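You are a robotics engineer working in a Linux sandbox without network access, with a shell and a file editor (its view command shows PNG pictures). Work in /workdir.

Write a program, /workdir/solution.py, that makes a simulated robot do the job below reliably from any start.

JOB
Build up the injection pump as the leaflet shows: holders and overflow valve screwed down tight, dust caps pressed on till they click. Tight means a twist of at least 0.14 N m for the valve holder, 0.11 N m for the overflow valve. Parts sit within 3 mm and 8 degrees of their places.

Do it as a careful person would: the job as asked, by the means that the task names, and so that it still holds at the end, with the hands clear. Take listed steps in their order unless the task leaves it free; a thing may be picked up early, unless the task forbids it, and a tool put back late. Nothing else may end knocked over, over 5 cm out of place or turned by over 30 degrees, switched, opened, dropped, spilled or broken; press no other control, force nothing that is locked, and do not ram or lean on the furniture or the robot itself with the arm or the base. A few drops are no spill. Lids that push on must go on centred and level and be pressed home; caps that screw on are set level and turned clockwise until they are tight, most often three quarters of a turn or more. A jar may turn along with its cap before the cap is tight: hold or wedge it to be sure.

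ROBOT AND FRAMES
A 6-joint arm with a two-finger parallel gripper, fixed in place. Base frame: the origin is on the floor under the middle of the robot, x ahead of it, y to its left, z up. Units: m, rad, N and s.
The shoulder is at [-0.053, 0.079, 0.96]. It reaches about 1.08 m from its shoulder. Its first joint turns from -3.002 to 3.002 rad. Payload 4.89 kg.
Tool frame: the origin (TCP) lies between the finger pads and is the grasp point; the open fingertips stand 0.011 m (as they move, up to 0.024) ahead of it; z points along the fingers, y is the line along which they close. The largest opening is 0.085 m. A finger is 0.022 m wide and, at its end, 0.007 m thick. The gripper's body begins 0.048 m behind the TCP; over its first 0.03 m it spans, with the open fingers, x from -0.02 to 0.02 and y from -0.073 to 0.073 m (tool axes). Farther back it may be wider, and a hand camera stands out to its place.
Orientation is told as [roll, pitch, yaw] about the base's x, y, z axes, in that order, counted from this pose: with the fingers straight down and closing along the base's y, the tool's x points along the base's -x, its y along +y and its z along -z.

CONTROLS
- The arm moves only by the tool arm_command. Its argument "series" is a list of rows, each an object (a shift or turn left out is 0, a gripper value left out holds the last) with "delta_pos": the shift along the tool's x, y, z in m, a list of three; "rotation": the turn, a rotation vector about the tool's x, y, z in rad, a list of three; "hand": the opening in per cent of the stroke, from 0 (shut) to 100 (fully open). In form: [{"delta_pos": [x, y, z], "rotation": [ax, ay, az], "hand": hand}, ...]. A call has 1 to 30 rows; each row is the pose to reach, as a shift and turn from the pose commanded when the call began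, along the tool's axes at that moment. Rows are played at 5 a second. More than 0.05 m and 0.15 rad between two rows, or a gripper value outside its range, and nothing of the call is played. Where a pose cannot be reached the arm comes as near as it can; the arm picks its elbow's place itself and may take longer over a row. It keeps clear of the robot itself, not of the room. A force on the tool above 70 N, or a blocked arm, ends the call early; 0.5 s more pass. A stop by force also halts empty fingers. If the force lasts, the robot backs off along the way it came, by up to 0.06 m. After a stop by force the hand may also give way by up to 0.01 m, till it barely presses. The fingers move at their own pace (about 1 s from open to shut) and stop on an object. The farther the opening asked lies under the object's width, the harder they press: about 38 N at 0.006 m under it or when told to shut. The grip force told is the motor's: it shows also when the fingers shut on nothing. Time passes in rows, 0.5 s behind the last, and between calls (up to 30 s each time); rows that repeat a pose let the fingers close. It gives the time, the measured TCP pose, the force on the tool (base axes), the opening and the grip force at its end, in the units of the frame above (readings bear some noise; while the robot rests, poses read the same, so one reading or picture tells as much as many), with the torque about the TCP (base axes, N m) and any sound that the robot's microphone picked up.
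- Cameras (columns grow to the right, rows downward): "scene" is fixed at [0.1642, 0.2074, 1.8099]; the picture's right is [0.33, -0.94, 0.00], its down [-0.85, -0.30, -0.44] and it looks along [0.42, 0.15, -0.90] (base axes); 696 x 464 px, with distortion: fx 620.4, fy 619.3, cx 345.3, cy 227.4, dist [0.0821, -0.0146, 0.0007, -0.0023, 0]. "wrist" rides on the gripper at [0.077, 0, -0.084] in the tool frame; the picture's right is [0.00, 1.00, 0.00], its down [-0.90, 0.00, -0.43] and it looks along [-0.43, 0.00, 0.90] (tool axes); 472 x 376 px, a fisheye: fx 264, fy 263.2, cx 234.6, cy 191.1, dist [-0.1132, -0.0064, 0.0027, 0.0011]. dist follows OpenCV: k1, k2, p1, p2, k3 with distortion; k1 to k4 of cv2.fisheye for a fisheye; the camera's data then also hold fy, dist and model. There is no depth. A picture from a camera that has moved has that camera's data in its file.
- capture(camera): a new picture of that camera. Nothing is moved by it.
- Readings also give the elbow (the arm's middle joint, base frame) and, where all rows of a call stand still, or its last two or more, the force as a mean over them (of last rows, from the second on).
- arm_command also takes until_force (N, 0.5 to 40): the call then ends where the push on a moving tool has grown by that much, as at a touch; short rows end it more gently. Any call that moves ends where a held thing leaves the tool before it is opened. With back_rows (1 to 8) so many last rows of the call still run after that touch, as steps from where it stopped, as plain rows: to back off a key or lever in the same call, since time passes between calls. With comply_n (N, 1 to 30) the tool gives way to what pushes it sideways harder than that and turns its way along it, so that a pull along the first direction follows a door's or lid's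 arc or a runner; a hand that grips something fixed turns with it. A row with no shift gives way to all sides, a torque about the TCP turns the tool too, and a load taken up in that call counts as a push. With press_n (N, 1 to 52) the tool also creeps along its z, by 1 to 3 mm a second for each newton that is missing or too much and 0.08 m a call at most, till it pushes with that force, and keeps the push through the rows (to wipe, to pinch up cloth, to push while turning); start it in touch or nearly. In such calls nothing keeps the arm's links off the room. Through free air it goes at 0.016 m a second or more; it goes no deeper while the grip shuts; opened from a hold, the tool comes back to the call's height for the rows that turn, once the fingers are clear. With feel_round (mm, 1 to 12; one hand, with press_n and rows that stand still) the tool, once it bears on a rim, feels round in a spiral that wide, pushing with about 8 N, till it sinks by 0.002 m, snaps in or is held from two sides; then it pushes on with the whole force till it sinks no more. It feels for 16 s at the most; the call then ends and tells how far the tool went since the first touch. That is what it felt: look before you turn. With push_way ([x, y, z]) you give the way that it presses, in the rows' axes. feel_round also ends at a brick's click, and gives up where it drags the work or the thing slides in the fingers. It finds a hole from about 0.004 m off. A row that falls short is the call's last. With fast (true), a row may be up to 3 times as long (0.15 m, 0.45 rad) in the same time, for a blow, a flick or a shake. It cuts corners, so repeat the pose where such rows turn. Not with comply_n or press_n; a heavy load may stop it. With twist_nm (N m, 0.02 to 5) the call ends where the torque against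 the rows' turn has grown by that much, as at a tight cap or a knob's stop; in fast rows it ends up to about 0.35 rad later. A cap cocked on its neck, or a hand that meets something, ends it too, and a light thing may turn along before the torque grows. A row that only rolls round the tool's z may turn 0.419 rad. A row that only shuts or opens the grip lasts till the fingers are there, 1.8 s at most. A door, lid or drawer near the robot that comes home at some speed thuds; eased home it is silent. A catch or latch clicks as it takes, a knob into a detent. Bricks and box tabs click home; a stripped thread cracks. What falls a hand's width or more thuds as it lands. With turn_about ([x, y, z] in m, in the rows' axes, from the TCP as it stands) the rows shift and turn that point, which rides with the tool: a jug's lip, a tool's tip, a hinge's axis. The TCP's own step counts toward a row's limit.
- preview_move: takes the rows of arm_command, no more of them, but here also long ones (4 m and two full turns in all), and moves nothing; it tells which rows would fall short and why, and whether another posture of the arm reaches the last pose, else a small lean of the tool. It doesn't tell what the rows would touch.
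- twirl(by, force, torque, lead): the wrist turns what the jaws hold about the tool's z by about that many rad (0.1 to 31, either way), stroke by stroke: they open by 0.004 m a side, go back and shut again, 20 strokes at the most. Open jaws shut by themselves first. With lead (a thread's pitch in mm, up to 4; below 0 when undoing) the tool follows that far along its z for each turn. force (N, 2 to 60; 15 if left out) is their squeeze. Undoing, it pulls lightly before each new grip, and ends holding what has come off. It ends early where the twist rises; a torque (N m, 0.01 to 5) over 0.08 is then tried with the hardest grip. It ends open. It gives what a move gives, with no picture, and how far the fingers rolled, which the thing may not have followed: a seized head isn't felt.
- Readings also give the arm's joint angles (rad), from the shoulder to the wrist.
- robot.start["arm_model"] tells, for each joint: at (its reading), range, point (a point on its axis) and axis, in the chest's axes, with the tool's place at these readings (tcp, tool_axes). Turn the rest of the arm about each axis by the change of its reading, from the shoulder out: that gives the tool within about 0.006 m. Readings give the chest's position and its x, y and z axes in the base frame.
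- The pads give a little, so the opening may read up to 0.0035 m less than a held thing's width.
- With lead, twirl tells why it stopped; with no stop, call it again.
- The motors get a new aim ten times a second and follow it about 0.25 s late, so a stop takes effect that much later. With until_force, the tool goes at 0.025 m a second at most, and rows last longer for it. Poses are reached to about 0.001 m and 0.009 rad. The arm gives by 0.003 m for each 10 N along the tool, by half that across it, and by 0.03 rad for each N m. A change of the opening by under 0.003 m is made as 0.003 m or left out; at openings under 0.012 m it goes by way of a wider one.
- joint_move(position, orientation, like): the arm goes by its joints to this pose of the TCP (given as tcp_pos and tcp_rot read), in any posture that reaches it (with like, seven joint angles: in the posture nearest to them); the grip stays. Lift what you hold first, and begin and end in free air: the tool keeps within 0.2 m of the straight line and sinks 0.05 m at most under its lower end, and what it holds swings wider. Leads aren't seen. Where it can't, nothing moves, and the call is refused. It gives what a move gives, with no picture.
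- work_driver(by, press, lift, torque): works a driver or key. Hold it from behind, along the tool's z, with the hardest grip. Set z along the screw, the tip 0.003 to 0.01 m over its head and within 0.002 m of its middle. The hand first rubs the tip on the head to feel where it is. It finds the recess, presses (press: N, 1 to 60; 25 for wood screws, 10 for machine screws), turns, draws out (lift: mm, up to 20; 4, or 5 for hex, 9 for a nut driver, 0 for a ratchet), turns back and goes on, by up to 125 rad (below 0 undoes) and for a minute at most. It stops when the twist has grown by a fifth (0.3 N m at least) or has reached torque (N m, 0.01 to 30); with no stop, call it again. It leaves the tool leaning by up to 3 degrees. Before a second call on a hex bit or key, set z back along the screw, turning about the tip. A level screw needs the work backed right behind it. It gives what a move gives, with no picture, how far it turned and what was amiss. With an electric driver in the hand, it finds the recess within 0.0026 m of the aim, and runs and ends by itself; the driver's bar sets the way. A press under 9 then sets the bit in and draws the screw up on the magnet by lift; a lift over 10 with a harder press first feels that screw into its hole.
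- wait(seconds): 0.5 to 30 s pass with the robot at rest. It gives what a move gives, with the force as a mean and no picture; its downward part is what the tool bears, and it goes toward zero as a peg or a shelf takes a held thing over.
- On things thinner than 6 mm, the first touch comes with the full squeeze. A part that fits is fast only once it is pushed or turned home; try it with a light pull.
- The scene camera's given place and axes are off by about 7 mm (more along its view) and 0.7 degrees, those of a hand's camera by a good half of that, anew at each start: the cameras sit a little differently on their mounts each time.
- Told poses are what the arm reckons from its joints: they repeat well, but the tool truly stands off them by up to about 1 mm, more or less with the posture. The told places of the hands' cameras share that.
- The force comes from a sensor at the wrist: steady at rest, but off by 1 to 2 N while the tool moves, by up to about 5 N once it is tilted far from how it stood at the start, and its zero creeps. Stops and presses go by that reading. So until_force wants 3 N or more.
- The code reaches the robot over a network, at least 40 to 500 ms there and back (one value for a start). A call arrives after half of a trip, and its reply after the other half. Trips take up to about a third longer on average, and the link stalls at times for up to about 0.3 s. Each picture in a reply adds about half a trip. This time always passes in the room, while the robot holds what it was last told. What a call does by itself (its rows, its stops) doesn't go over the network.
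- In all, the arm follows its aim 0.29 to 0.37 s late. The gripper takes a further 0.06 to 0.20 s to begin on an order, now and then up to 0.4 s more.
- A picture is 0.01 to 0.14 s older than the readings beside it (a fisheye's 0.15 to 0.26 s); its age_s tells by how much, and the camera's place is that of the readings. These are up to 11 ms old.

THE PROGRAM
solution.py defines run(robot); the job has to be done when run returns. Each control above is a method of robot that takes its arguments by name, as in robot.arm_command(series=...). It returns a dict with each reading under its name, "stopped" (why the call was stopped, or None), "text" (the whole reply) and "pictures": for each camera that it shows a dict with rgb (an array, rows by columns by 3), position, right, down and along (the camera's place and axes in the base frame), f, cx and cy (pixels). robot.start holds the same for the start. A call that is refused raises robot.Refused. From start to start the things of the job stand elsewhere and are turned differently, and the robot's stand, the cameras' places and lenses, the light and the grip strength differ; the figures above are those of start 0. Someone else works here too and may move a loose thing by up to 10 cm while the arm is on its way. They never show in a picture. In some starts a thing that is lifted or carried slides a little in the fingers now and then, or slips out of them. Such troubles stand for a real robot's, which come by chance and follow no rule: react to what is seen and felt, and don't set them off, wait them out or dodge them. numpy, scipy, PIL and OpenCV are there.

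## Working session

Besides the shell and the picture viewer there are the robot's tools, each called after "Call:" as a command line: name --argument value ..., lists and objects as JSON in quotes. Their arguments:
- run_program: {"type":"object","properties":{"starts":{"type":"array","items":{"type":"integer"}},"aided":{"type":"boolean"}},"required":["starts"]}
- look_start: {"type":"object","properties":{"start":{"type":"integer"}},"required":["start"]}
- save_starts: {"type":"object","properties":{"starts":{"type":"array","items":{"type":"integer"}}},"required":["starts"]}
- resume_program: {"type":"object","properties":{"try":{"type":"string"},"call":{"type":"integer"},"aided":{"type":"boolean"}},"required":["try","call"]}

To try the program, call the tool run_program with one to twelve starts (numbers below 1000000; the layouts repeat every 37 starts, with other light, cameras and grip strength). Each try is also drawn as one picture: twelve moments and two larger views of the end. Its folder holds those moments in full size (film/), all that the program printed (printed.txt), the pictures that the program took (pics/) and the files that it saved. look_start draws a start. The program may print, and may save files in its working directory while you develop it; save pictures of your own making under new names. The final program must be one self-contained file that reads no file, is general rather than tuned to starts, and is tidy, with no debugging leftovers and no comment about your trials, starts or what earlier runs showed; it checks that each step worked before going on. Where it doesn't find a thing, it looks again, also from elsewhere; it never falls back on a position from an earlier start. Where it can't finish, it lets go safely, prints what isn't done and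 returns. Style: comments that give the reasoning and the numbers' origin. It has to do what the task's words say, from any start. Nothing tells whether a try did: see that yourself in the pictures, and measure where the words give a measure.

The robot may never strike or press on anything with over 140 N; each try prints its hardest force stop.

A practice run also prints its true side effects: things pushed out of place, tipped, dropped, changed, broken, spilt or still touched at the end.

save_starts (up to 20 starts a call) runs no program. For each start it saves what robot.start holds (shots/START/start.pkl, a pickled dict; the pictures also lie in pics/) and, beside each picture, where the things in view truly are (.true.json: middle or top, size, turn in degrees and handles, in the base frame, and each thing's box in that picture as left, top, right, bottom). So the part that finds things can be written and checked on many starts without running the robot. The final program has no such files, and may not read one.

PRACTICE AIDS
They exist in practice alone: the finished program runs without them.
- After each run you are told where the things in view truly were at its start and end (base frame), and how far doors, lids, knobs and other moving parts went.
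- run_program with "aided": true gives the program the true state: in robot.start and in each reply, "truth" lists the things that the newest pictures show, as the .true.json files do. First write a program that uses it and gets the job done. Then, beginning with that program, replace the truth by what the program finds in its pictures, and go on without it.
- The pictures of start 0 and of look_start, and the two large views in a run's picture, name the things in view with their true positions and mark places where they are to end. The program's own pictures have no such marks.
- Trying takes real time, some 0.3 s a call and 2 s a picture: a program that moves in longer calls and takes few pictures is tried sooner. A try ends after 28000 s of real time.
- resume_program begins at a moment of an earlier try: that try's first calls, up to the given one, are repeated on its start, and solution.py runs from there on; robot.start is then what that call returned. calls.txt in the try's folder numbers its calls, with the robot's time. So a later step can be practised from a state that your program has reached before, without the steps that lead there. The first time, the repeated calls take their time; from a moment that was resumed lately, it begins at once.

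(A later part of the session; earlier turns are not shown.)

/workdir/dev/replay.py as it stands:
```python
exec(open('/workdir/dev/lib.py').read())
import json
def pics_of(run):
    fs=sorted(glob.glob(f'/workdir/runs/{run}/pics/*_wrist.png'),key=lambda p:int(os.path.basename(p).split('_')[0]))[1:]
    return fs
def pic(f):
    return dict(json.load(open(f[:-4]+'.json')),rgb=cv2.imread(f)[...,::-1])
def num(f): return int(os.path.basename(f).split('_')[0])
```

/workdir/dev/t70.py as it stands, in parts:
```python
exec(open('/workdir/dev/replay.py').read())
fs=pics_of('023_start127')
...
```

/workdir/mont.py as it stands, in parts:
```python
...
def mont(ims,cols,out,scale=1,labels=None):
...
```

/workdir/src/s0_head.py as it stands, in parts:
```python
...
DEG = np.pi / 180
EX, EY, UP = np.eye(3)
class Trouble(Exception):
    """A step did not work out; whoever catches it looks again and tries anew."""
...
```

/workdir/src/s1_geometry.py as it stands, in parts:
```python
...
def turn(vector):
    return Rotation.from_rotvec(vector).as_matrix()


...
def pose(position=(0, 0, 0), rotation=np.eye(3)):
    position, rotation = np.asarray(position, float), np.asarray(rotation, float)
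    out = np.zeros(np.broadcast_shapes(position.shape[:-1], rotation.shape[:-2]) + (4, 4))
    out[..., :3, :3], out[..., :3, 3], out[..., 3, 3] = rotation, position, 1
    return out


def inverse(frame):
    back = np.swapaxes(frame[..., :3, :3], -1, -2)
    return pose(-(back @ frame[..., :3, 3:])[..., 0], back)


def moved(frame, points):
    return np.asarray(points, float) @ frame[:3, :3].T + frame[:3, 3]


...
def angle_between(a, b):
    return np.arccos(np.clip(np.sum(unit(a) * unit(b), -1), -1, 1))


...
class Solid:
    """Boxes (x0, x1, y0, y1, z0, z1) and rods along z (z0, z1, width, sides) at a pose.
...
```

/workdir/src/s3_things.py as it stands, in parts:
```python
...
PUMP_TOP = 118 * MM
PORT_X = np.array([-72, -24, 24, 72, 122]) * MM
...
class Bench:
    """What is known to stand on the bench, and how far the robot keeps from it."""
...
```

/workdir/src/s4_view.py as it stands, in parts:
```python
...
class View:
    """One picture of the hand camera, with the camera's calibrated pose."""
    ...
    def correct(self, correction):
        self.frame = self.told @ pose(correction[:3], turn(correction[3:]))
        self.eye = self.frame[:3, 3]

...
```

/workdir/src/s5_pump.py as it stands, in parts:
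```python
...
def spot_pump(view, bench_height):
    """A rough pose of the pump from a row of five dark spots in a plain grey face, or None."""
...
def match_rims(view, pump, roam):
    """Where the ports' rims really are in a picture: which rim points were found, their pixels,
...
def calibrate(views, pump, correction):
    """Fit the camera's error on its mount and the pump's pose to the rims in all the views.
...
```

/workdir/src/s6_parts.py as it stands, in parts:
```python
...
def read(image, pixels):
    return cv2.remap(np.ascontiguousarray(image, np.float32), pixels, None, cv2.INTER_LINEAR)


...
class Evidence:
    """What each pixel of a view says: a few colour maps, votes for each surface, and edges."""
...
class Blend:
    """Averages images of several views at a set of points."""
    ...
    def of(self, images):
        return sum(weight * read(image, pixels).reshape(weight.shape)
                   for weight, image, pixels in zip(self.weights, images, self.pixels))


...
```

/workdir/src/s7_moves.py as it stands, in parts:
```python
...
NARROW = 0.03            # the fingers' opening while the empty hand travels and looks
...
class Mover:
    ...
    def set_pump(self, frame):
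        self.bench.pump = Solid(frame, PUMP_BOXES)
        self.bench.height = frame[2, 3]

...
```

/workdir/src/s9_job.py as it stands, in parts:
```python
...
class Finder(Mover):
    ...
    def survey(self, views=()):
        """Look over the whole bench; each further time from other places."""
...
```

View /workdir/v/m.png

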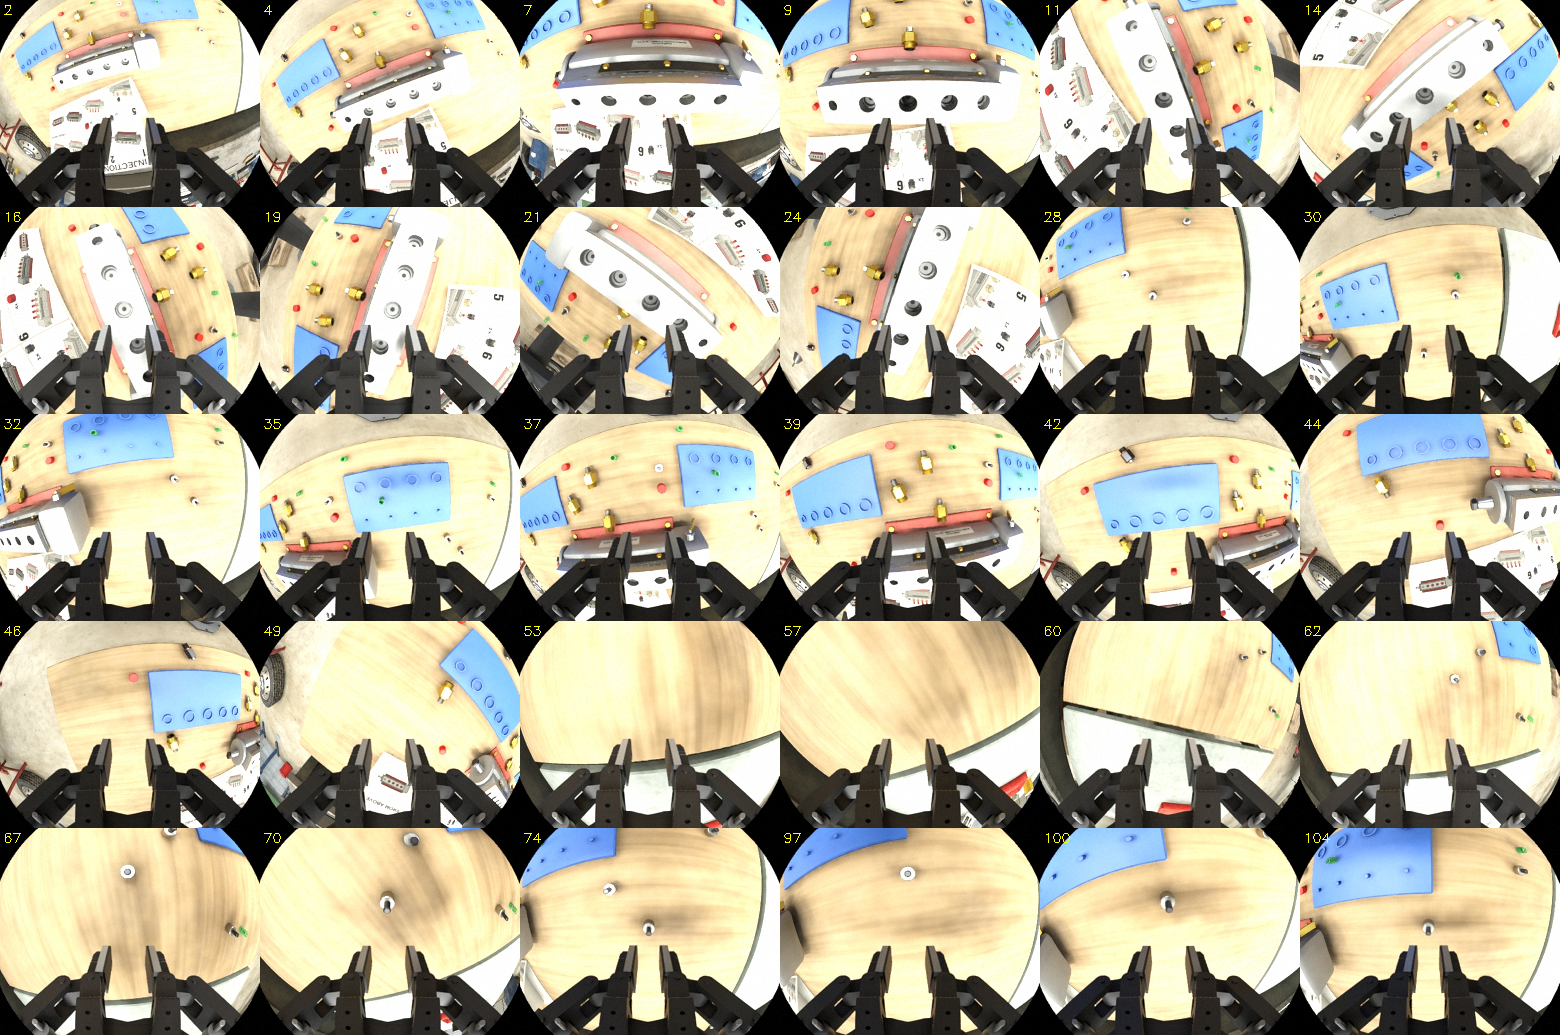

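```bash
cd /workdir && export OMP_NUM_THREADS=1 OPENBLAS_NUM_THREADS=1 && cat >> dev/replay.py <<'EOF'
def first_survey(run):
    """the pictures up to the end of the first survey (the long computation follows it)"""
    calls=[l.split() for l in open(f'/workdir/runs/{run}/calls.txt')]
    fs=pics_of(run); t={int(c[0]):float(c[1]) for c in calls}
    out=[]
    for f in fs:
        out.append(f); n=num(f)
        if len(out)>12 and t[n+1]-t[n]>9: break
    return out
def setup(run,alter=lambda rgb:rgb):
    fs=first_survey(run); P=[pic(f) for f in fs]
    for p in P: p['rgb']=alter(p['rgb'])
    V=[View(p,NARROW,np.zeros(6)) for p in P]
    for k in range(len(V)-1):
        pump=spot_pump(V[k],0.74)
        if pump is None: continue
        pump=spot_pump(V[k+1],pump[2,3])
        if pump is not None: break
    other=pump@pose([PORT_X[0]+PORT_X[-1],0,0],turn(np.pi*UP))
    sc=[match_rims(V[k+1],fr,4)[3] for fr in (pump,other)]; pump=(pump,other)[int(np.argmax(sc))]
    mid=moved(pump,[0.025,0,PUMP_TOP]); V=V[k+1:]
    m=1
    while m<9 and angle_between(mid-V[m].eye,V[m].frame[:3,2])<0.12: m+=1
    corr,pump,miss=calibrate(V[:m],pump,np.zeros(6))
    for v in V: v.correct(corr)
    return V,pump,corr,miss,sc
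class Off(Finder):
    def __init__(s,V,pump):
        s.bench=Bench(None); s.mounted={}; s.surveys=0; s.set_pump(pump)
        s.bench.leaflet=Solid(pump@pose([0,0.06,0],turn(-24*DEG*EX)),[(-350,350,0,200,0,310)])
    def look_from(s,*a,**k): raise Trouble('offline')
EOF
cat > dev/t71.py <<'EOF'
exec(open('/workdir/dev/replay.py').read())
V,pump,corr,miss,sc=setup(sys.argv[1]); print(len(V),corr,miss,sc)
f=Off(V,pump); f.survey(V); b=f.bench
print('wood',b.wood,'top',b.top.boxes.ravel(),'boards',len(b.boards),'leaf',b.leaflet.frame[:3,3],b.leaflet.boxes.ravel())
for p in b.parts: print(p.kind,p.middle,moved(inverse(pump),p.middle),round(p.likeness,2))
grid=f.grid(pump[:3,3],0.72,0.36); E=[Evidence(v,b) for v in V]; B=Blend(E,grid)
im=np.stack([B.of([v.rgb[...,c] for v in V]) for c in (2,1,0)],-1)
bl=B.of([e.bluish for e in E]); bl=np.clip(bl*400+128,0,255)
mont([np.uint8(im[::-1]),np.uint8(np.repeat(bl[::-1,:,None],3,2))],1,'v/m.png',2)
EOF
python3 dev/t71.py 023_start127
```

```text
33 [ 0.0019  0.005   0.0052  0.003  -0.0019  0.0001] 0.21654941593925447 [np.float32(0.6418113), np.float32(0.719105)]
wood [ 0.2451 -0.5919] top [-0.588  0.609 -0.267  0.38  -0.005  0.   ] boards 2 leaf [ 0.7592 -0.5972  0.7395] [-0.23   0.23  -0.002  0.15   0.     0.297]
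holder [ 0.5878 -0.4231  0.7538] [ 0.0206 -0.0766  0.0144] 0.83
holder [ 0.519  -0.4844  0.7515] [ 0.0968 -0.1284  0.012 ] 0.61
holder [ 0.4872 -0.4173  0.7515] [ 0.0396 -0.1756  0.012 ] 0.6
holder [ 0.5343 -0.755   0.7515] [ 0.3555 -0.0474  0.012 ] 0.48
cap [ 0.5683 -0.2981  0.748 ] [-0.0958 -0.1261  0.0085] 1.13
cap [ 0.3679 -0.7859  0.748 ] [ 0.4261 -0.2012  0.0085] 1.11
cap [ 0.4319 -0.4635  0.748 ] [ 0.0979 -0.2179  0.0085] 1.12
cap [ 0.6558 -0.6842  0.748 ] [0.2571 0.0531 0.0085] 0.97
spring [0.6269 0.0819 0.75  ] [-0.4787 -0.1622  0.0105] 1.13
spring [ 0.4667 -0.2192  0.75  ] [-0.1475 -0.2439  0.0105] 1.12
spring [ 0.4752 -0.3551  0.75  ] [-0.0178 -0.2024  0.0105] 1.12
spring [ 0.5718 -0.1855  0.7592] [-0.2059 -0.1502  0.0198] 0.99
valve [ 0.5809 -0.9329  0.7469] [0.5166 0.0413 0.0074] 0.61
valve [ 0.6096 -1.009   0.7469] [0.5833 0.0877 0.0074] 0.61
overflow [ 0.9687 -0.0079  0.7492] [-0.4752  0.1912  0.0098] 0.55
valve [0.9965 0.0181 0.7469] [-0.5072  0.2118  0.0074] 0.57
valve [ 0.634  -0.9246  0.7469] [0.4955 0.0908 0.0074] 0.59
valve [1.0469 0.06   0.7469] [-0.5602  0.2505  0.0074] 0.59
valve [ 0.6886 -1.0157  0.7469] [0.5705 0.166  0.0074] 0.62
valve [1.0246 0.0641 0.7469] [-0.5586  0.2278  0.0074] 0.62
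valve [ 0.854  -0.2151  0.7469] [-0.2462  0.1306  0.0074] 0.55
valve [ 0.6842 -0.6972  0.7469] [0.2628 0.0838 0.0074] 0.65
valve [ 0.6846 -0.7692  0.7469] [0.3325 0.1018 0.0074] 0.62
valve [ 0.8006 -0.2132  0.7469] [-0.235   0.0784  0.0074] 0.6
valve [ 0.5288 -0.2883  0.7545] [-0.0957 -0.1668  0.015 ] 0.84
valve [0.6602 0.065  0.7545] [-0.4704 -0.1258  0.015 ] 0.8
```

View /workdir/v/m.png

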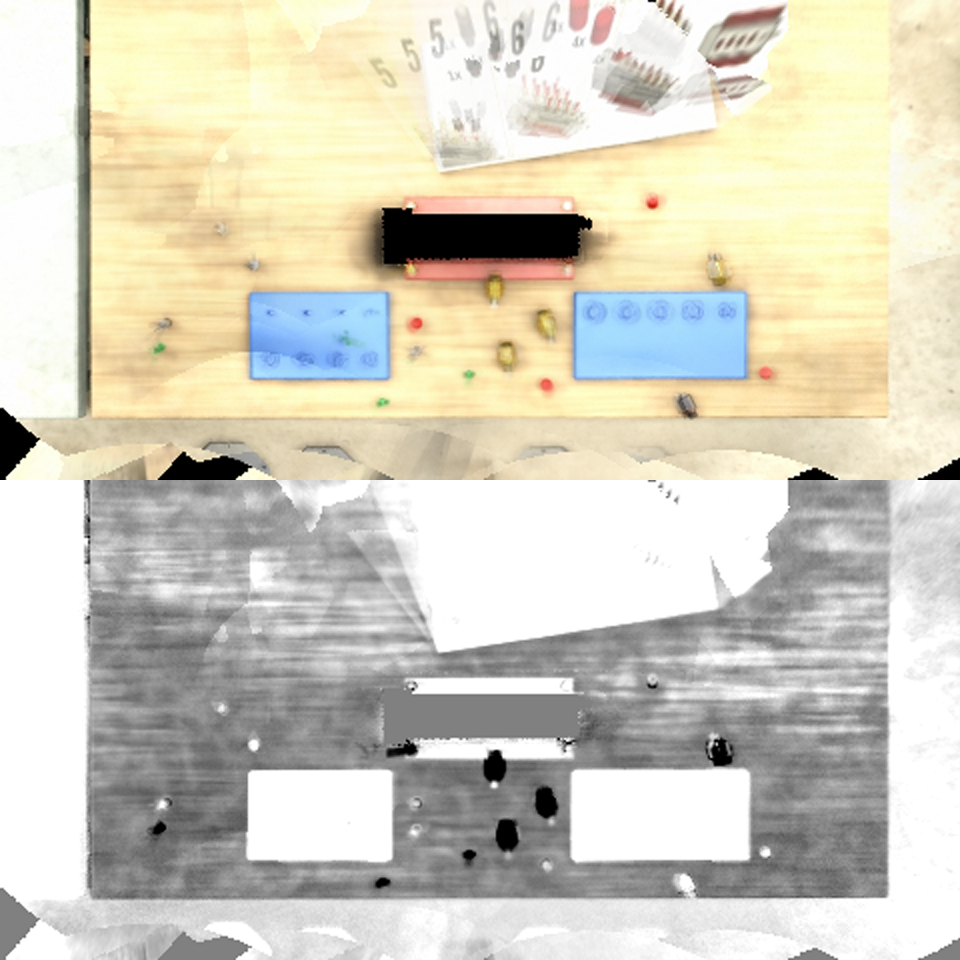

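```bash
cd /workdir && export OMP_NUM_THREADS=1 OPENBLAS_NUM_THREADS=1 && cat > dev/t72.py <<'EOF'
exec(open('/workdir/dev/replay.py').read())
rows=[]
for d in sorted(glob.glob('runs/0[12]*_start*')):
    run=d.split('/')[1]
    if int(run[:3])<12 or not os.path.exists(d+'/calls.txt'): continue
    fs=pics_of(run)
    if len(fs)<60: continue
    ims=np.array([cv2.imread(f)[20:200,80:400,::-1] for f in fs[10:60:2]])
    med=np.median(ims.reshape(-1,3),0); clip=(ims[...,0]>=253).mean(); 
    g=np.float32(ims[...,1]); noise=np.median([np.median(np.abs(x-cv2.medianBlur(x,3)+0.0)) for x in g]); nz=np.median([np.abs(x-cv2.GaussianBlur(x,(0,0),1)).mean() for x in g])
    s0=cv2.imread(d+'/pics/000_wrist.png')[20:200,80:400,::-1]
    rows.append((med[1],run,med,round(clip,3),round(float(nz),2),np.median(s0.reshape(-1,3),0)))
rows.sort(key=lambda r:r[0])
for r in rows[:8]+rows[40:43]+rows[-12:]: print(*r[1:])
print(len(rows))
fs=pics_of('023_start127'); im=cv2.imread([f for f in fs if num(f)==53][0])[10:200,60:420,::-1].reshape(-1,3)
for b in range(130,240,10):
    m=(im[:,2]>=b)&(im[:,2]<b+3)
    if m.sum()>20: print(b,np.percentile(im[m,0],[10,50,90]),np.percentile(im[m,1],[10,50,90]),m.sum())
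EOF
python3 dev/t72.py; ls shots | wc -l; cat dev/t38.py | head -50
```

```text
017_start102 [123. 105.  83.] 0.0 0.75 [139. 130. 110.]
020_start91 [130. 112.  88.] 0.0 1.76 [145. 136. 110.]
020_start98 [134. 114.  90.] 0.0 1.04 [140. 133. 107.]
023_start160 [131. 116.  94.] 0.0 1.55 [128. 141. 117.]
020_start96 [129. 117.  98.] 0.004 1.61 [145. 142. 125.]
021_start104 [129. 117. 101.] 0.0 1.15 [100.  97.  87.]
017_start84 [128. 118. 101.] 0.001 1.78 [138. 139. 122.]
013_start57 [127. 119.  99.] 0.0 1.24 [107. 109. 100.]
020_start119 [152. 129.  97.] 0.005 1.62 [159. 148. 116.]
022_start113 [145. 129. 106.] 0.002 0.82 [165. 154. 128.]
022_start121 [145. 129. 107.] 0.003 1.62 [139. 138. 115.]
020_start120 [163. 142. 116.] 0.006 1.42 [169. 156. 135.]
021_start103 [164. 144. 114.] 0.005 1.75 [165. 157. 135.]
022_start112 [162. 146. 119.] 0.003 1.43 [167. 172. 152.]
017_start78 [163. 149. 124.] 0.003 1.3 [161. 156. 142.]
014_start70 [170. 150. 128.] 0.003 1.49 [129. 124. 110.]
014_start65 [172. 152. 123.] 0.007 1.26 [196. 185. 159.]
017_start87 [161. 154. 127.] 0.003 1.03 [154. 159. 145.]
013_start62 [168. 156. 132.] 0.002 1.0 [162. 160. 148.]
020_start88 [179. 158. 136.] 0.007 1.42 [198. 199. 174.]
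022_start122 [177. 163. 136.] 0.013 1.81 [181. 188. 164.]
014_start74 [179. 164. 138.] 0.006 1.32 [201. 198. 172.]
023_start127 [253. 232. 183.] 0.546 1.31 [194. 197. 175.]
82
130 [208. 212. 217.] [176. 180. 183.] 607
140 [220. 226. 230.] [188. 192. 195.] 2122
150 [232. 237. 242.] [199. 203. 207.] 2800
160 [243. 250. 254.] [211. 217. 221.] 1346
170 [252. 255. 255.] [223. 228. 231.] 1559
180 [253. 255. 255.] [236. 240. 243.] 1265
190 [252. 255. 255.] [246. 249. 252.] 1922
200 [253. 255. 255.] [252. 255. 255.] 4118
210 [253. 255. 255.] [253. 255. 255.] 3790
220 [253. 255. 255.] [253. 255. 255.] 956
37
# regression of the perception against what a run recorded
import re,sys
exec(open('/workdir/dev/lib.py').read())
runs=sorted(os.path.basename(p) for p in glob.glob('/workdir/runs/%s*'%sys.argv[1]))[int(sys.argv[2])::2]
def compare(tag,new,old,centre=None,tol=1.2):
    out=[]
    sel=lambda P:[p for p in P if centre is None or np.linalg.norm((p.middle-centre)[:2])<0.04]
    for A,B,s in ((new,old,'new'),(old,new,'old')):
        for p in sel(A):
            q=min([q for q in B if q.kind==p.kind],key=lambda q:np.linalg.norm(q.middle-p.middle),default=None)
            sym=p.kind in('cap','spring')
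            if q is None or np.linalg.norm(q.middle-p.middle)>tol*MM or (abs(q.axis@p.axis) if sym else q.axis@p.axis)<0.98:
                out.append(f'{s} {p.kind} {(p.middle*1000).round()} {p.axis.round(2)} {p.likeness:.2f}')
    if out: print(tag,' | '.join(out),flush=True)
for run in runs:
    S=stream(run); n=0; c=0
    st=[s for s in S if 'state' in s][0]; b=bench_at(S,st['n']); old=list(b.parts); b.parts=[]
    N=[s['n'] for s in S if 'pic' in s and s['n']<=st['n']][-19:]
    f=Finder.__new__(Finder); f.bench=b; f.mounted={}; t=time.time()
    f.refresh([view_at(run,S,m) for m in N],f.grid(b.pump.frame[:3,3],0.72,0.36))
    print(run,'survey',len(b.parts),len(old),'%.0fs'%(time.time()-t)); compare(run+' survey',b.parts,old,tol=3)
    for l in open(f'/workdir/runs/{run}/log.txt'):
        if l[0].isdigit(): n=int(l.split()[0])
        elif l.startswith('# loose'): nr=n
        elif l.startswith('# inspected'):
            X=np.array(re.search(r'\[(.*?)\]',l)[1].split(),float)
            b=bench_at(S,nr-1); N=[s['n'] for s in S if 'pic' in s and s['n']<=nr][-2:]
            st=[s for s in S if 'state' in s and s['n']<=nr][-1]
            f=Finder.__new__(Finder); f.bench=b
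            onp=[p for p in b.parts if p.middle[2]>b.height+0.09]
            f.mounted={k:p for k,p in zip(st['mounted'],onp+[None]*20)}
            f.refresh([view_at(run,S,m) for m in N],f.grid(X,0.05,0.05)); c+=1
            compare(f'{run} {nr} ({l.split()[2]})',b.parts,bench_at(S,nr).parts,X)
    print(run,c,'inspections',flush=True)
```

```bash
cd /workdir && export OMP_NUM_THREADS=1 OPENBLAS_NUM_THREADS=1 && cat > dev/t73.py <<'EOF'
exec(open('/workdir/dev/replay.py').read())
fs=pics_of('023_start127')
print([(num(f),int(np.median(cv2.imread(f)[20:200,80:400,0]))) for f in fs[::12]])
runs=['023_start127','017_start90','014_start74','022_start122','020_start88','014_start70','017_start102','020_start91']
ims=[];lab=[]
for r in runs:
    ims+=[cv2.resize(cv2.imread(f'runs/{r}/pics/000_scene.png'),(472,376)),cv2.imread(f'runs/{r}/pics/000_wrist.png'),cv2.imread(pics_of(r)[14])]; lab+=[r]*3
mont(ims,6,'v/m.png',0.55,lab)
EOF
python3 dev/t73.py
```

```text
[(2, 207), (32, 197), (67, 170), (141, 194), (176, 192), (201, 207), (236, 174), (266, 184), (315, 168), (416, 157), (502, 167), (587, 121), (622, 199), (649, 206), (688, 153), (748, 166), (778, 187), (804, 173), (838, 187), (865, 193), (893, 203), (923, 167), (948, 174), (975, 184), (1003, 177), (1036, 181), (1060, 163), (1092, 199), (1122, 185), (1147, 179), (1181, 186), (1207, 190), (1236, 171), (1268, 185), (1292, 211), (1324, 185), (1353, 191), (1379, 159), (1412, 194)]
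```

View /workdir/v/m.png

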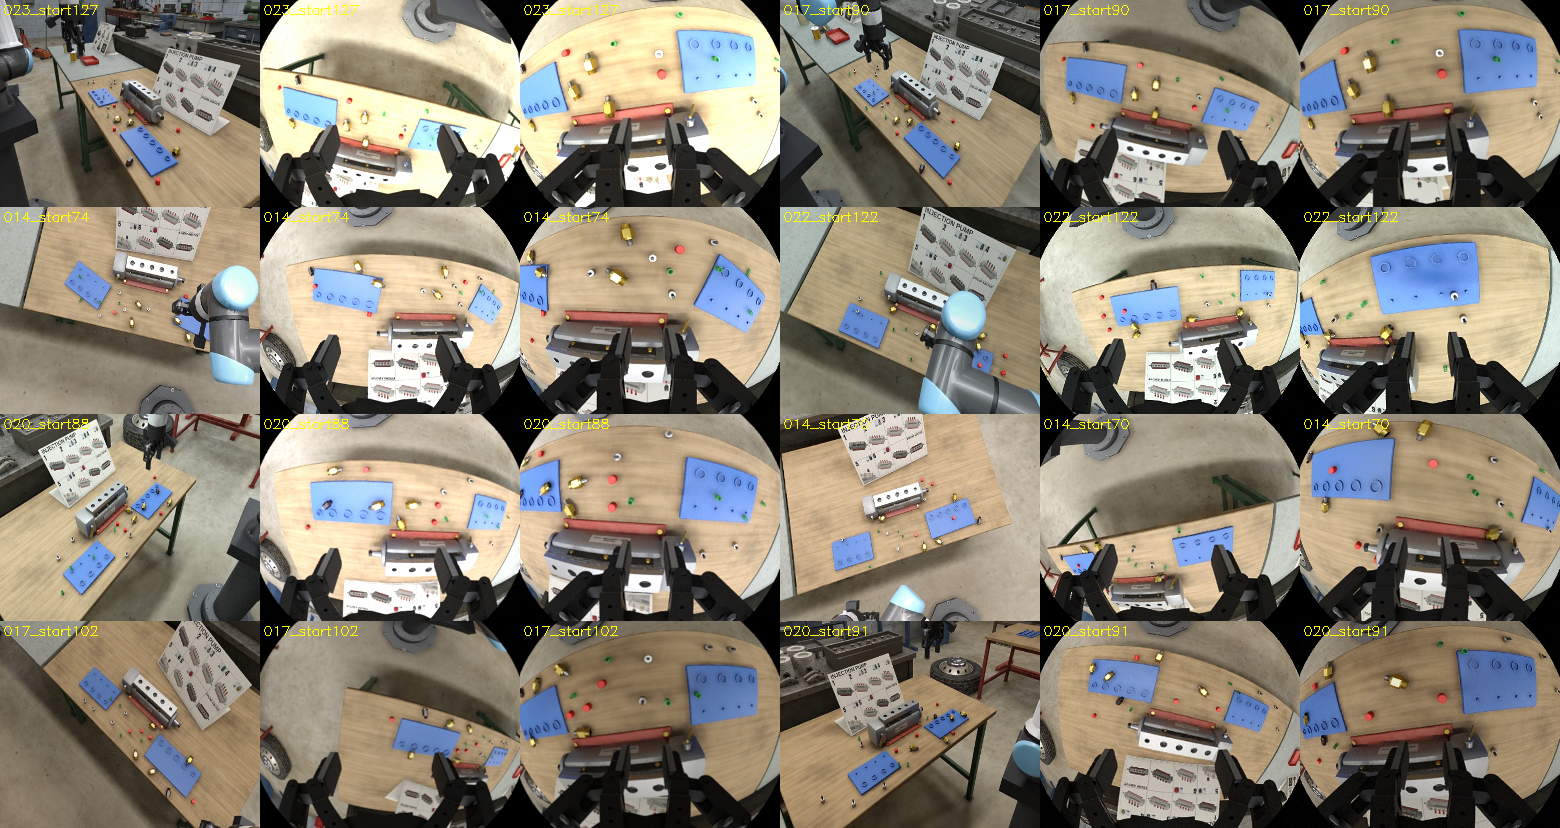

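Call:
save_starts --starts '[1000,1001,1002,1003,1004,1005,1006,1007,1008,1009,1010,1011,1012,1013,1014,1015,1016,1017,1018,1019]'

```text
shots/1000: start.pkl, pics/000_scene.true.json, pics/000_wrist.true.json
shots/1001: start.pkl, pics/000_scene.true.json, pics/000_wrist.true.json
shots/1002: start.pkl, pics/000_scene.true.json, pics/000_wrist.true.json
shots/1003: start.pkl, pics/000_scene.true.json, pics/000_wrist.true.json
shots/1004: start.pkl, pics/000_scene.true.json, pics/000_wrist.true.json
shots/1005: start.pkl, pics/000_scene.true.json, pics/000_wrist.true.json
shots/1006: start.pkl, pics/000_scene.true.json, pics/000_wrist.true.json
shots/1007: start.pkl, pics/000_scene.true.json, pics/000_wrist.true.json
shots/1008: start.pkl, pics/000_scene.true.json, pics/000_wrist.true.json
shots/1009: start.pkl, pics/000_scene.true.json, pics/000_wrist.true.json
shots/1010: start.pkl, pics/000_scene.true.json, pics/000_wrist.true.json
shots/1011: start.pkl, pics/000_scene.true.json, pics/000_wrist.true.json
shots/1012: start.pkl, pics/000_scene.true.json, pics/000_wrist.true.json
shots/1013: start.pkl, pics/000_scene.true.json, pics/000_wrist.true.json
shots/1014: start.pkl, pics/000_scene.true.json, pics/000_wrist.true.json
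shots/1015: start.pkl, pics/000_scene.true.json, pics/000_wrist.true.json
shots/1016: start.pkl, pics/000_scene.true.json, pics/000_wrist.true.json
shots/1017: start.pkl, pics/000_scene.true.json, pics/000_wrist.true.json
shots/1018: start.pkl, pics/000_scene.true.json, pics/000_wrist.true.json
shots/1019: start.pkl, pics/000_scene.true.json, pics/000_wrist.true.json
```

```bash
cd /workdir; ls shots/1000 shots/1000/pics; du -sh shots/1000; df -h . | tail -1
```

```text
shots/1000:
pics
start.pkl

shots/1000/pics:
000_scene.json
000_scene.png
000_scene.true.json
000_wrist.json
000_wrist.png
000_wrist.true.json
2.2M	shots/1000
/dev/vda        252G  5.0G   77G   7% /
```

Call:
save_starts --starts '[1020,1021,1022,1023,1024,1025,1026,1027,1028,1029,1030,1031,1032,1033,1034,1035,1036,1037,1038,1039]'

```text
shots/1020: start.pkl, pics/000_scene.true.json, pics/000_wrist.true.json
shots/1021: start.pkl, pics/000_scene.true.json, pics/000_wrist.true.json
shots/1022: start.pkl, pics/000_scene.true.json, pics/000_wrist.true.json
shots/1023: start.pkl, pics/000_scene.true.json, pics/000_wrist.true.json
shots/1024: start.pkl, pics/000_scene.true.json, pics/000_wrist.true.json
shots/1025: start.pkl, pics/000_scene.true.json, pics/000_wrist.true.json
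shots/1026: start.pkl, pics/000_scene.true.json, pics/000_wrist.true.json
shots/1027: start.pkl, pics/000_scene.true.json, pics/000_wrist.true.json
shots/1028: start.pkl, pics/000_scene.true.json, pics/000_wrist.true.json
shots/1029: start.pkl, pics/000_scene.true.json, pics/000_wrist.true.json
shots/1030: start.pkl, pics/000_scene.true.json, pics/000_wrist.true.json
shots/1031: start.pkl, pics/000_scene.true.json, pics/000_wrist.true.json
shots/1032: start.pkl, pics/000_scene.true.json, pics/000_wrist.true.json
shots/1033: start.pkl, pics/000_scene.true.json, pics/000_wrist.true.json
shots/1034: start.pkl, pics/000_scene.true.json, pics/000_wrist.true.json
shots/1035: start.pkl, pics/000_scene.true.json, pics/000_wrist.true.json
shots/1036: start.pkl, pics/000_scene.true.json, pics/000_wrist.true.json
shots/1037: start.pkl, pics/000_scene.true.json, pics/000_wrist.true.json
shots/1038: start.pkl, pics/000_scene.true.json, pics/000_wrist.true.json
shots/1039: start.pkl, pics/000_scene.true.json, pics/000_wrist.true.json
```

Call:
save_starts --starts '[1040,1041,1042,1043,1044,1045,1046,1047,1048,1049,1050,1051,1052,1053,1054,1055,1056,1057,1058,1059]'

```text
shots/1040: start.pkl, pics/000_scene.true.json, pics/000_wrist.true.json
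shots/1041: start.pkl, pics/000_scene.true.json, pics/000_wrist.true.json
shots/1042: start.pkl, pics/000_scene.true.json, pics/000_wrist.true.json
shots/1043: start.pkl, pics/000_scene.true.json, pics/000_wrist.true.json
shots/1044: start.pkl, pics/000_scene.true.json, pics/000_wrist.true.json
shots/1045: start.pkl, pics/000_scene.true.json, pics/000_wrist.true.json
shots/1046: start.pkl, pics/000_scene.true.json, pics/000_wrist.true.json
shots/1047: start.pkl, pics/000_scene.true.json, pics/000_wrist.true.json
shots/1048: start.pkl, pics/000_scene.true.json, pics/000_wrist.true.json
shots/1049: start.pkl, pics/000_scene.true.json, pics/000_wrist.true.json
shots/1050: start.pkl, pics/000_scene.true.json, pics/000_wrist.true.json
shots/1051: start.pkl, pics/000_scene.true.json, pics/000_wrist.true.json
shots/1052: start.pkl, pics/000_scene.true.json, pics/000_wrist.true.json
shots/1053: start.pkl, pics/000_scene.true.json, pics/000_wrist.true.json
shots/1054: start.pkl, pics/000_scene.true.json, pics/000_wrist.true.json
shots/1055: start.pkl, pics/000_scene.true.json, pics/000_wrist.true.json
shots/1056: start.pkl, pics/000_scene.true.json, pics/000_wrist.true.json
shots/1057: start.pkl, pics/000_scene.true.json, pics/000_wrist.true.json
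shots/1058: start.pkl, pics/000_scene.true.json, pics/000_wrist.true.json
shots/1059: start.pkl, pics/000_scene.true.json, pics/000_wrist.true.json
```

Call:
save_starts --starts '[1060,1061,1062,1063,1064,1065,1066,1067,1068,1069,1070,1071,1072,1073,1074,1075,1076,1077,1078,1079]'

```text
shots/1060: start.pkl, pics/000_scene.true.json, pics/000_wrist.true.json
shots/1061: start.pkl, pics/000_scene.true.json, pics/000_wrist.true.json
shots/1062: start.pkl, pics/000_scene.true.json, pics/000_wrist.true.json
shots/1063: start.pkl, pics/000_scene.true.json, pics/000_wrist.true.json
shots/1064: start.pkl, pics/000_scene.true.json, pics/000_wrist.true.json
shots/1065: start.pkl, pics/000_scene.true.json, pics/000_wrist.true.json
shots/1066: start.pkl, pics/000_scene.true.json, pics/000_wrist.true.json
shots/1067: start.pkl, pics/000_scene.true.json, pics/000_wrist.true.json
shots/1068: start.pkl, pics/000_scene.true.json, pics/000_wrist.true.json
shots/1069: start.pkl, pics/000_scene.true.json, pics/000_wrist.true.json
shots/1070: start.pkl, pics/000_scene.true.json, pics/000_wrist.true.json
shots/1071: start.pkl, pics/000_scene.true.json, pics/000_wrist.true.json
shots/1072: start.pkl, pics/000_scene.true.json, pics/000_wrist.true.json
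shots/1073: start.pkl, pics/000_scene.true.json, pics/000_wrist.true.json
shots/1074: start.pkl, pics/000_scene.true.json, pics/000_wrist.true.json
shots/1075: start.pkl, pics/000_scene.true.json, pics/000_wrist.true.json
shots/1076: start.pkl, pics/000_scene.true.json, pics/000_wrist.true.json
shots/1077: start.pkl, pics/000_scene.true.json, pics/000_wrist.true.json
shots/1078: start.pkl, pics/000_scene.true.json, pics/000_wrist.true.json
shots/1079: start.pkl, pics/000_scene.true.json, pics/000_wrist.true.json
```

Call:
save_starts --starts '[1080,1081,1082,1083,1084,1085,1086,1087,1088,1089,1090,1091,1092,1093,1094,1095,1096,1097,1098,1099]'

```text
shots/1080: start.pkl, pics/000_scene.true.json, pics/000_wrist.true.json
shots/1081: start.pkl, pics/000_scene.true.json, pics/000_wrist.true.json
shots/1082: start.pkl, pics/000_scene.true.json, pics/000_wrist.true.json
shots/1083: start.pkl, pics/000_scene.true.json, pics/000_wrist.true.json
shots/1084: start.pkl, pics/000_scene.true.json, pics/000_wrist.true.json
shots/1085: start.pkl, pics/000_scene.true.json, pics/000_wrist.true.json
shots/1086: start.pkl, pics/000_scene.true.json, pics/000_wrist.true.json
shots/1087: start.pkl, pics/000_scene.true.json, pics/000_wrist.true.json
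shots/1088: start.pkl, pics/000_scene.true.json, pics/000_wrist.true.json
shots/1089: start.pkl, pics/000_scene.true.json, pics/000_wrist.true.json
shots/1090: start.pkl, pics/000_scene.true.json, pics/000_wrist.true.json
shots/1091: start.pkl, pics/000_scene.true.json, pics/000_wrist.true.json
shots/1092: start.pkl, pics/000_scene.true.json, pics/000_wrist.true.json
shots/1093: start.pkl, pics/000_scene.true.json, pics/000_wrist.true.json
shots/1094: start.pkl, pics/000_scene.true.json, pics/000_wrist.true.json
shots/1095: start.pkl, pics/000_scene.true.json, pics/000_wrist.true.json
shots/1096: start.pkl, pics/000_scene.true.json, pics/000_wrist.true.json
shots/1097: start.pkl, pics/000_scene.true.json, pics/000_wrist.true.json
shots/1098: start.pkl, pics/000_scene.true.json, pics/000_wrist.true.json
shots/1099: start.pkl, pics/000_scene.true.json, pics/000_wrist.true.json
```

Call:
save_starts --starts '[1100,1101,1102,1103,1104,1105,1106,1107,1108,1109,1110,1111,1112,1113,1114,1115,1116,1117,1118,1119]'

```text
shots/1100: start.pkl, pics/000_scene.true.json, pics/000_wrist.true.json
shots/1101: start.pkl, pics/000_scene.true.json, pics/000_wrist.true.json
shots/1102: start.pkl, pics/000_scene.true.json, pics/000_wrist.true.json
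shots/1103: start.pkl, pics/000_scene.true.json, pics/000_wrist.true.json
shots/1104: start.pkl, pics/000_scene.true.json, pics/000_wrist.true.json
shots/1105: start.pkl, pics/000_scene.true.json, pics/000_wrist.true.json
shots/1106: start.pkl, pics/000_scene.true.json, pics/000_wrist.true.json
shots/1107: start.pkl, pics/000_scene.true.json, pics/000_wrist.true.json
shots/1108: start.pkl, pics/000_scene.true.json, pics/000_wrist.true.json
shots/1109: start.pkl, pics/000_scene.true.json, pics/000_wrist.true.json
shots/1110: start.pkl, pics/000_scene.true.json, pics/000_wrist.true.json
shots/1111: start.pkl, pics/000_scene.true.json, pics/000_wrist.true.json
shots/1112: start.pkl, pics/000_scene.true.json, pics/000_wrist.true.json
shots/1113: start.pkl, pics/000_scene.true.json, pics/000_wrist.true.json
shots/1114: start.pkl, pics/000_scene.true.json, pics/000_wrist.true.json
shots/1115: start.pkl, pics/000_scene.true.json, pics/000_wrist.true.json
shots/1116: start.pkl, pics/000_scene.true.json, pics/000_wrist.true.json
shots/1117: start.pkl, pics/000_scene.true.json, pics/000_wrist.true.json
shots/1118: start.pkl, pics/000_scene.true.json, pics/000_wrist.true.json
shots/1119: start.pkl, pics/000_scene.true.json, pics/000_wrist.true.json
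```

Call:
save_starts --starts '[1120,1121,1122,1123,1124,1125,1126,1127,1128,1129,1130,1131,1132,1133,1134,1135,1136,1137,1138,1139]'

```text
shots/1120: start.pkl, pics/000_scene.true.json, pics/000_wrist.true.json
shots/1121: start.pkl, pics/000_scene.true.json, pics/000_wrist.true.json
shots/1122: start.pkl, pics/000_scene.true.json, pics/000_wrist.true.json
shots/1123: start.pkl, pics/000_scene.true.json, pics/000_wrist.true.json
shots/1124: start.pkl, pics/000_scene.true.json, pics/000_wrist.true.json
shots/1125: start.pkl, pics/000_scene.true.json, pics/000_wrist.true.json
shots/1126: start.pkl, pics/000_scene.true.json, pics/000_wrist.true.json
shots/1127: start.pkl, pics/000_scene.true.json, pics/000_wrist.true.json
shots/1128: start.pkl, pics/000_scene.true.json, pics/000_wrist.true.json
shots/1129: start.pkl, pics/000_scene.true.json, pics/000_wrist.true.json
shots/1130: start.pkl, pics/000_scene.true.json, pics/000_wrist.true.json
shots/1131: start.pkl, pics/000_scene.true.json, pics/000_wrist.true.json
shots/1132: start.pkl, pics/000_scene.true.json, pics/000_wrist.true.json
shots/1133: start.pkl, pics/000_scene.true.json, pics/000_wrist.true.json
shots/1134: start.pkl, pics/000_scene.true.json, pics/000_wrist.true.json
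shots/1135: start.pkl, pics/000_scene.true.json, pics/000_wrist.true.json
shots/1136: start.pkl, pics/000_scene.true.json, pics/000_wrist.true.json
shots/1137: start.pkl, pics/000_scene.true.json, pics/000_wrist.true.json
shots/1138: start.pkl, pics/000_scene.true.json, pics/000_wrist.true.json
shots/1139: start.pkl, pics/000_scene.true.json, pics/000_wrist.true.json
```

Call:
save_starts --starts '[1140,1141,1142,1143,1144,1145,1146,1147,1148,1149,1150,1151,1152,1153,1154,1155,1156,1157,1158,1159]'

```text
shots/1140: start.pkl, pics/000_scene.true.json, pics/000_wrist.true.json
shots/1141: start.pkl, pics/000_scene.true.json, pics/000_wrist.true.json
shots/1142: start.pkl, pics/000_scene.true.json, pics/000_wrist.true.json
shots/1143: start.pkl, pics/000_scene.true.json, pics/000_wrist.true.json
shots/1144: start.pkl, pics/000_scene.true.json, pics/000_wrist.true.json
shots/1145: start.pkl, pics/000_scene.true.json, pics/000_wrist.true.json
shots/1146: start.pkl, pics/000_scene.true.json, pics/000_wrist.true.json
shots/1147: start.pkl, pics/000_scene.true.json, pics/000_wrist.true.json
shots/1148: start.pkl, pics/000_scene.true.json, pics/000_wrist.true.json
shots/1149: start.pkl, pics/000_scene.true.json, pics/000_wrist.true.json
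shots/1150: start.pkl, pics/000_scene.true.json, pics/000_wrist.true.json
shots/1151: start.pkl, pics/000_scene.true.json, pics/000_wrist.true.json
shots/1152: start.pkl, pics/000_scene.true.json, pics/000_wrist.true.json
shots/1153: start.pkl, pics/000_scene.true.json, pics/000_wrist.true.json
shots/1154: start.pkl, pics/000_scene.true.json, pics/000_wrist.true.json
shots/1155: start.pkl, pics/000_scene.true.json, pics/000_wrist.true.json
shots/1156: start.pkl, pics/000_scene.true.json, pics/000_wrist.true.json
shots/1157: start.pkl, pics/000_scene.true.json, pics/000_wrist.true.json
shots/1158: start.pkl, pics/000_scene.true.json, pics/000_wrist.true.json
shots/1159: start.pkl, pics/000_scene.true.json, pics/000_wrist.true.json
```

Call:
save_starts --starts '[1160,1161,1162,1163,1164,1165,1166,1167,1168,1169,1170,1171,1172,1173,1174,1175,1176,1177,1178,1179]'

```text
shots/1160: start.pkl, pics/000_scene.true.json, pics/000_wrist.true.json
shots/1161: start.pkl, pics/000_scene.true.json, pics/000_wrist.true.json
shots/1162: start.pkl, pics/000_scene.true.json, pics/000_wrist.true.json
shots/1163: start.pkl, pics/000_scene.true.json, pics/000_wrist.true.json
shots/1164: start.pkl, pics/000_scene.true.json, pics/000_wrist.true.json
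shots/1165: start.pkl, pics/000_scene.true.json, pics/000_wrist.true.json
shots/1166: start.pkl, pics/000_scene.true.json, pics/000_wrist.true.json
shots/1167: start.pkl, pics/000_scene.true.json, pics/000_wrist.true.json
shots/1168: start.pkl, pics/000_scene.true.json, pics/000_wrist.true.json
shots/1169: start.pkl, pics/000_scene.true.json, pics/000_wrist.true.json
shots/1170: start.pkl, pics/000_scene.true.json, pics/000_wrist.true.json
shots/1171: start.pkl, pics/000_scene.true.json, pics/000_wrist.true.json
shots/1172: start.pkl, pics/000_scene.true.json, pics/000_wrist.true.json
shots/1173: start.pkl, pics/000_scene.true.json, pics/000_wrist.true.json
shots/1174: start.pkl, pics/000_scene.true.json, pics/000_wrist.true.json
shots/1175: start.pkl, pics/000_scene.true.json, pics/000_wrist.true.json
shots/1176: start.pkl, pics/000_scene.true.json, pics/000_wrist.true.json
shots/1177: start.pkl, pics/000_scene.true.json, pics/000_wrist.true.json
shots/1178: start.pkl, pics/000_scene.true.json, pics/000_wrist.true.json
shots/1179: start.pkl, pics/000_scene.true.json, pics/000_wrist.true.json
```

Call:
save_starts --starts '[1180,1181,1182,1183,1184,1185,1186,1187,1188,1189,1190,1191,1192,1193,1194,1195,1196,1197,1198,1199]'

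```text
shots/1180: start.pkl, pics/000_scene.true.json, pics/000_wrist.true.json
shots/1181: start.pkl, pics/000_scene.true.json, pics/000_wrist.true.json
shots/1182: start.pkl, pics/000_scene.true.json, pics/000_wrist.true.json
shots/1183: start.pkl, pics/000_scene.true.json, pics/000_wrist.true.json
shots/1184: start.pkl, pics/000_scene.true.json, pics/000_wrist.true.json
shots/1185: start.pkl, pics/000_scene.true.json, pics/000_wrist.true.json
shots/1186: start.pkl, pics/000_scene.true.json, pics/000_wrist.true.json
shots/1187: start.pkl, pics/000_scene.true.json, pics/000_wrist.true.json
shots/1188: start.pkl, pics/000_scene.true.json, pics/000_wrist.true.json
shots/1189: start.pkl, pics/000_scene.true.json, pics/000_wrist.true.json
shots/1190: start.pkl, pics/000_scene.true.json, pics/000_wrist.true.json
shots/1191: start.pkl, pics/000_scene.true.json, pics/000_wrist.true.json
shots/1192: start.pkl, pics/000_scene.true.json, pics/000_wrist.true.json
shots/1193: start.pkl, pics/000_scene.true.json, pics/000_wrist.true.json
shots/1194: start.pkl, pics/000_scene.true.json, pics/000_wrist.true.json
shots/1195: start.pkl, pics/000_scene.true.json, pics/000_wrist.true.json
shots/1196: start.pkl, pics/000_scene.true.json, pics/000_wrist.true.json
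shots/1197: start.pkl, pics/000_scene.true.json, pics/000_wrist.true.json
shots/1198: start.pkl, pics/000_scene.true.json, pics/000_wrist.true.json
shots/1199: start.pkl, pics/000_scene.true.json, pics/000_wrist.true.json
```

```bash
cd /workdir && export OMP_NUM_THREADS=1 OPENBLAS_NUM_THREADS=1 && cat > dev/t74.py <<'EOF'
exec(open('/workdir/dev/replay.py').read())
D={}
for d in glob.glob('shots/*'): D[int(d.split('/')[1])]=d
for d in glob.glob('runs/0*_start*'):
    n=d.split('start')[1]
    if n.isdigit() and int(d[5:8])>=12 and int(d[5:8]) not in (15,16,18,19): D.setdefault(int(n),d)
for cam in ('wrist','scene'):
    R=[]
    for n,d in D.items():
        im=cv2.imread(f'{d}/pics/000_{cam}.png')[...,::-1]
        if cam=='wrist': im=im[20:260,60:410]
        L=(im/255.)**2.2; m=np.log(np.median(L.reshape(-1,3),0)); g=np.float32(im[...,1])
        hf=np.abs(g-cv2.GaussianBlur(g,(0,0),1)); lf=np.abs(cv2.GaussianBlur(g,(0,0),1.5)-cv2.GaussianBlur(g,(0,0),3))
        R.append((n,m[1],m[0]-m[1],m[2]-m[1],np.percentile(hf,30),np.percentile(hf,99)/np.percentile(lf,99),(im.max(2)>252).mean()))
    R=np.array(R); print(cam,len(R))
    for k,name in enumerate(['bright','r/g','b/g','noise','sharp','clip'],1):
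        o=np.argsort(R[:,k]); print(' ',name,' '.join(f'{int(R[i,0])}:{R[i,k]:.2f}' for i in o[:5]),'| med %.2f |'%np.median(R[:,k]),' '.join(f'{int(R[i,0])}:{R[i,k]:.2f}' for i in o[-9:]))
EOF
python3 dev/t74.py
```

```text
[ WARN:0@3.378] global loadsave.cpp:275 findDecoder imread_('runs/012_start42/pics/000_wrist.png'): can't open/read file: check file path/integrity
Traceback (most recent call last):
  File "/workdir/dev/t74.py", line 10, in <module>
    im=cv2.imread(f'{d}/pics/000_{cam}.png')[...,::-1]
       ~~~~~~~~~~~~~~~~~~~~~~~~~~~~~~~~~~~~~^^^^^^^^^^
TypeError: 'NoneType' object is not subscriptable
```

```bash
cd /workdir && export OMP_NUM_THREADS=1 OPENBLAS_NUM_THREADS=1 && sed -i "s|^for cam in ('wrist','scene'):|D={n:d for n,d in D.items() if os.path.exists(d+'/pics/000_wrist.png') and os.path.exists(d+'/pics/000_scene.png')}\nfor cam in ('wrist','scene'):|" dev/t74.py && python3 dev/t74.py
```

```text
wrist 319
  bright 1147:-2.37 1199:-2.15 0:-2.15 1162:-2.10 1022:-1.99 | med -1.23 | 65:-0.67 31:-0.67 122:-0.62 1168:-0.58 5:-0.53 88:-0.52 74:-0.50 1066:-0.39 127:-0.27
  r/g 1111:-0.23 1168:-0.16 87:-0.15 104:-0.15 1011:-0.14 | med 0.07 | 114:0.26 1147:0.26 91:0.27 1088:0.27 1081:0.28 1077:0.28 1092:0.29 27:0.31 11:0.34
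  b/g 1190:-0.55 68:-0.53 119:-0.52 27:-0.52 26:-0.52 | med -0.33 | 78:-0.17 73:-0.17 25:-0.16 28:-0.16 117:-0.13 1171:-0.12 1162:-0.12 1111:-0.10 1166:-0.10
  noise 1152:0.28 1050:0.29 1090:0.30 1120:0.32 1116:0.32 | med 0.55 | 1163:0.89 1130:0.89 1024:0.90 91:0.90 92:0.90 111:0.90 1062:0.91 1091:0.94 1097:0.97
  sharp 60:0.46 1162:0.47 1161:0.48 1030:0.49 29:0.49 | med 0.73 | 1179:1.05 121:1.06 110:1.09 1041:1.10 1006:1.10 1172:1.10 122:1.10 96:1.12 1128:1.16
  clip 1194:0.00 3:0.00 132:0.00 1039:0.00 63:0.00 | med 0.00 | 28:0.10 1148:0.10 1168:0.11 122:0.11 1150:0.21 74:0.23 88:0.30 1066:0.37 127:0.39
scene 319
  bright 68:-2.32 1147:-2.24 1119:-2.24 1045:-2.13 1178:-2.08 | med -1.43 | 1133:-1.01 1113:-1.01 1049:-1.01 1174:-0.98 1179:-0.93 1154:-0.92 73:-0.88 70:-0.87 1116:-0.83
  r/g 95:-0.16 1164:-0.14 1097:-0.12 110:-0.10 1047:-0.09 | med 0.12 | 1186:0.29 14:0.30 1185:0.32 1003:0.32 1032:0.33 1071:0.36 1168:0.36 117:0.41 129:0.44
  b/g 14:-0.63 76:-0.59 1190:-0.57 26:-0.57 1136:-0.57 | med -0.39 | 132:-0.17 1119:-0.17 1012:-0.17 93:-0.16 1090:-0.15 1047:-0.13 95:-0.13 1177:-0.12 1108:-0.10
  noise 66:0.35 99:0.35 1014:0.36 106:0.37 118:0.38 | med 0.59 | 68:0.96 119:0.97 1108:0.97 1126:0.98 1047:0.99 1060:1.00 1090:1.01 1132:1.01 12:1.03
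  sharp 2:0.84 1077:0.85 1033:0.85 1184:0.85 13:0.85 | med 1.16 | 1042:1.52 1047:1.54 1092:1.54 1116:1.54 1023:1.57 1108:1.60 98:1.64 1182:1.64 24:1.64
  clip 1194:0.00 1140:0.00 63:0.00 79:0.00 1142:0.00 | med 0.00 | 1113:0.05 1179:0.06 1157:0.06 104:0.06 66:0.06 1007:0.06 1033:0.08 1081:0.09 73:0.21
```

```bash
cd /workdir && export OMP_NUM_THREADS=1 OPENBLAS_NUM_THREADS=1 && cat > dev/t75.py <<'EOF'
exec(open('/workdir/dev/replay.py').read())
N=[1066,1150,1168,1148,28,5,1147,1199,1162,1022,1111,1166,1161,1030,1097,1128,1190,1092]
mont([cv2.imread(f'shots/{n}/pics/000_wrist.png') for n in N],6,'v/m.png',0.55,[f'{n} L{n%37}' for n in N])
EOF
python3 dev/t75.py
```

```text
(no output)
```

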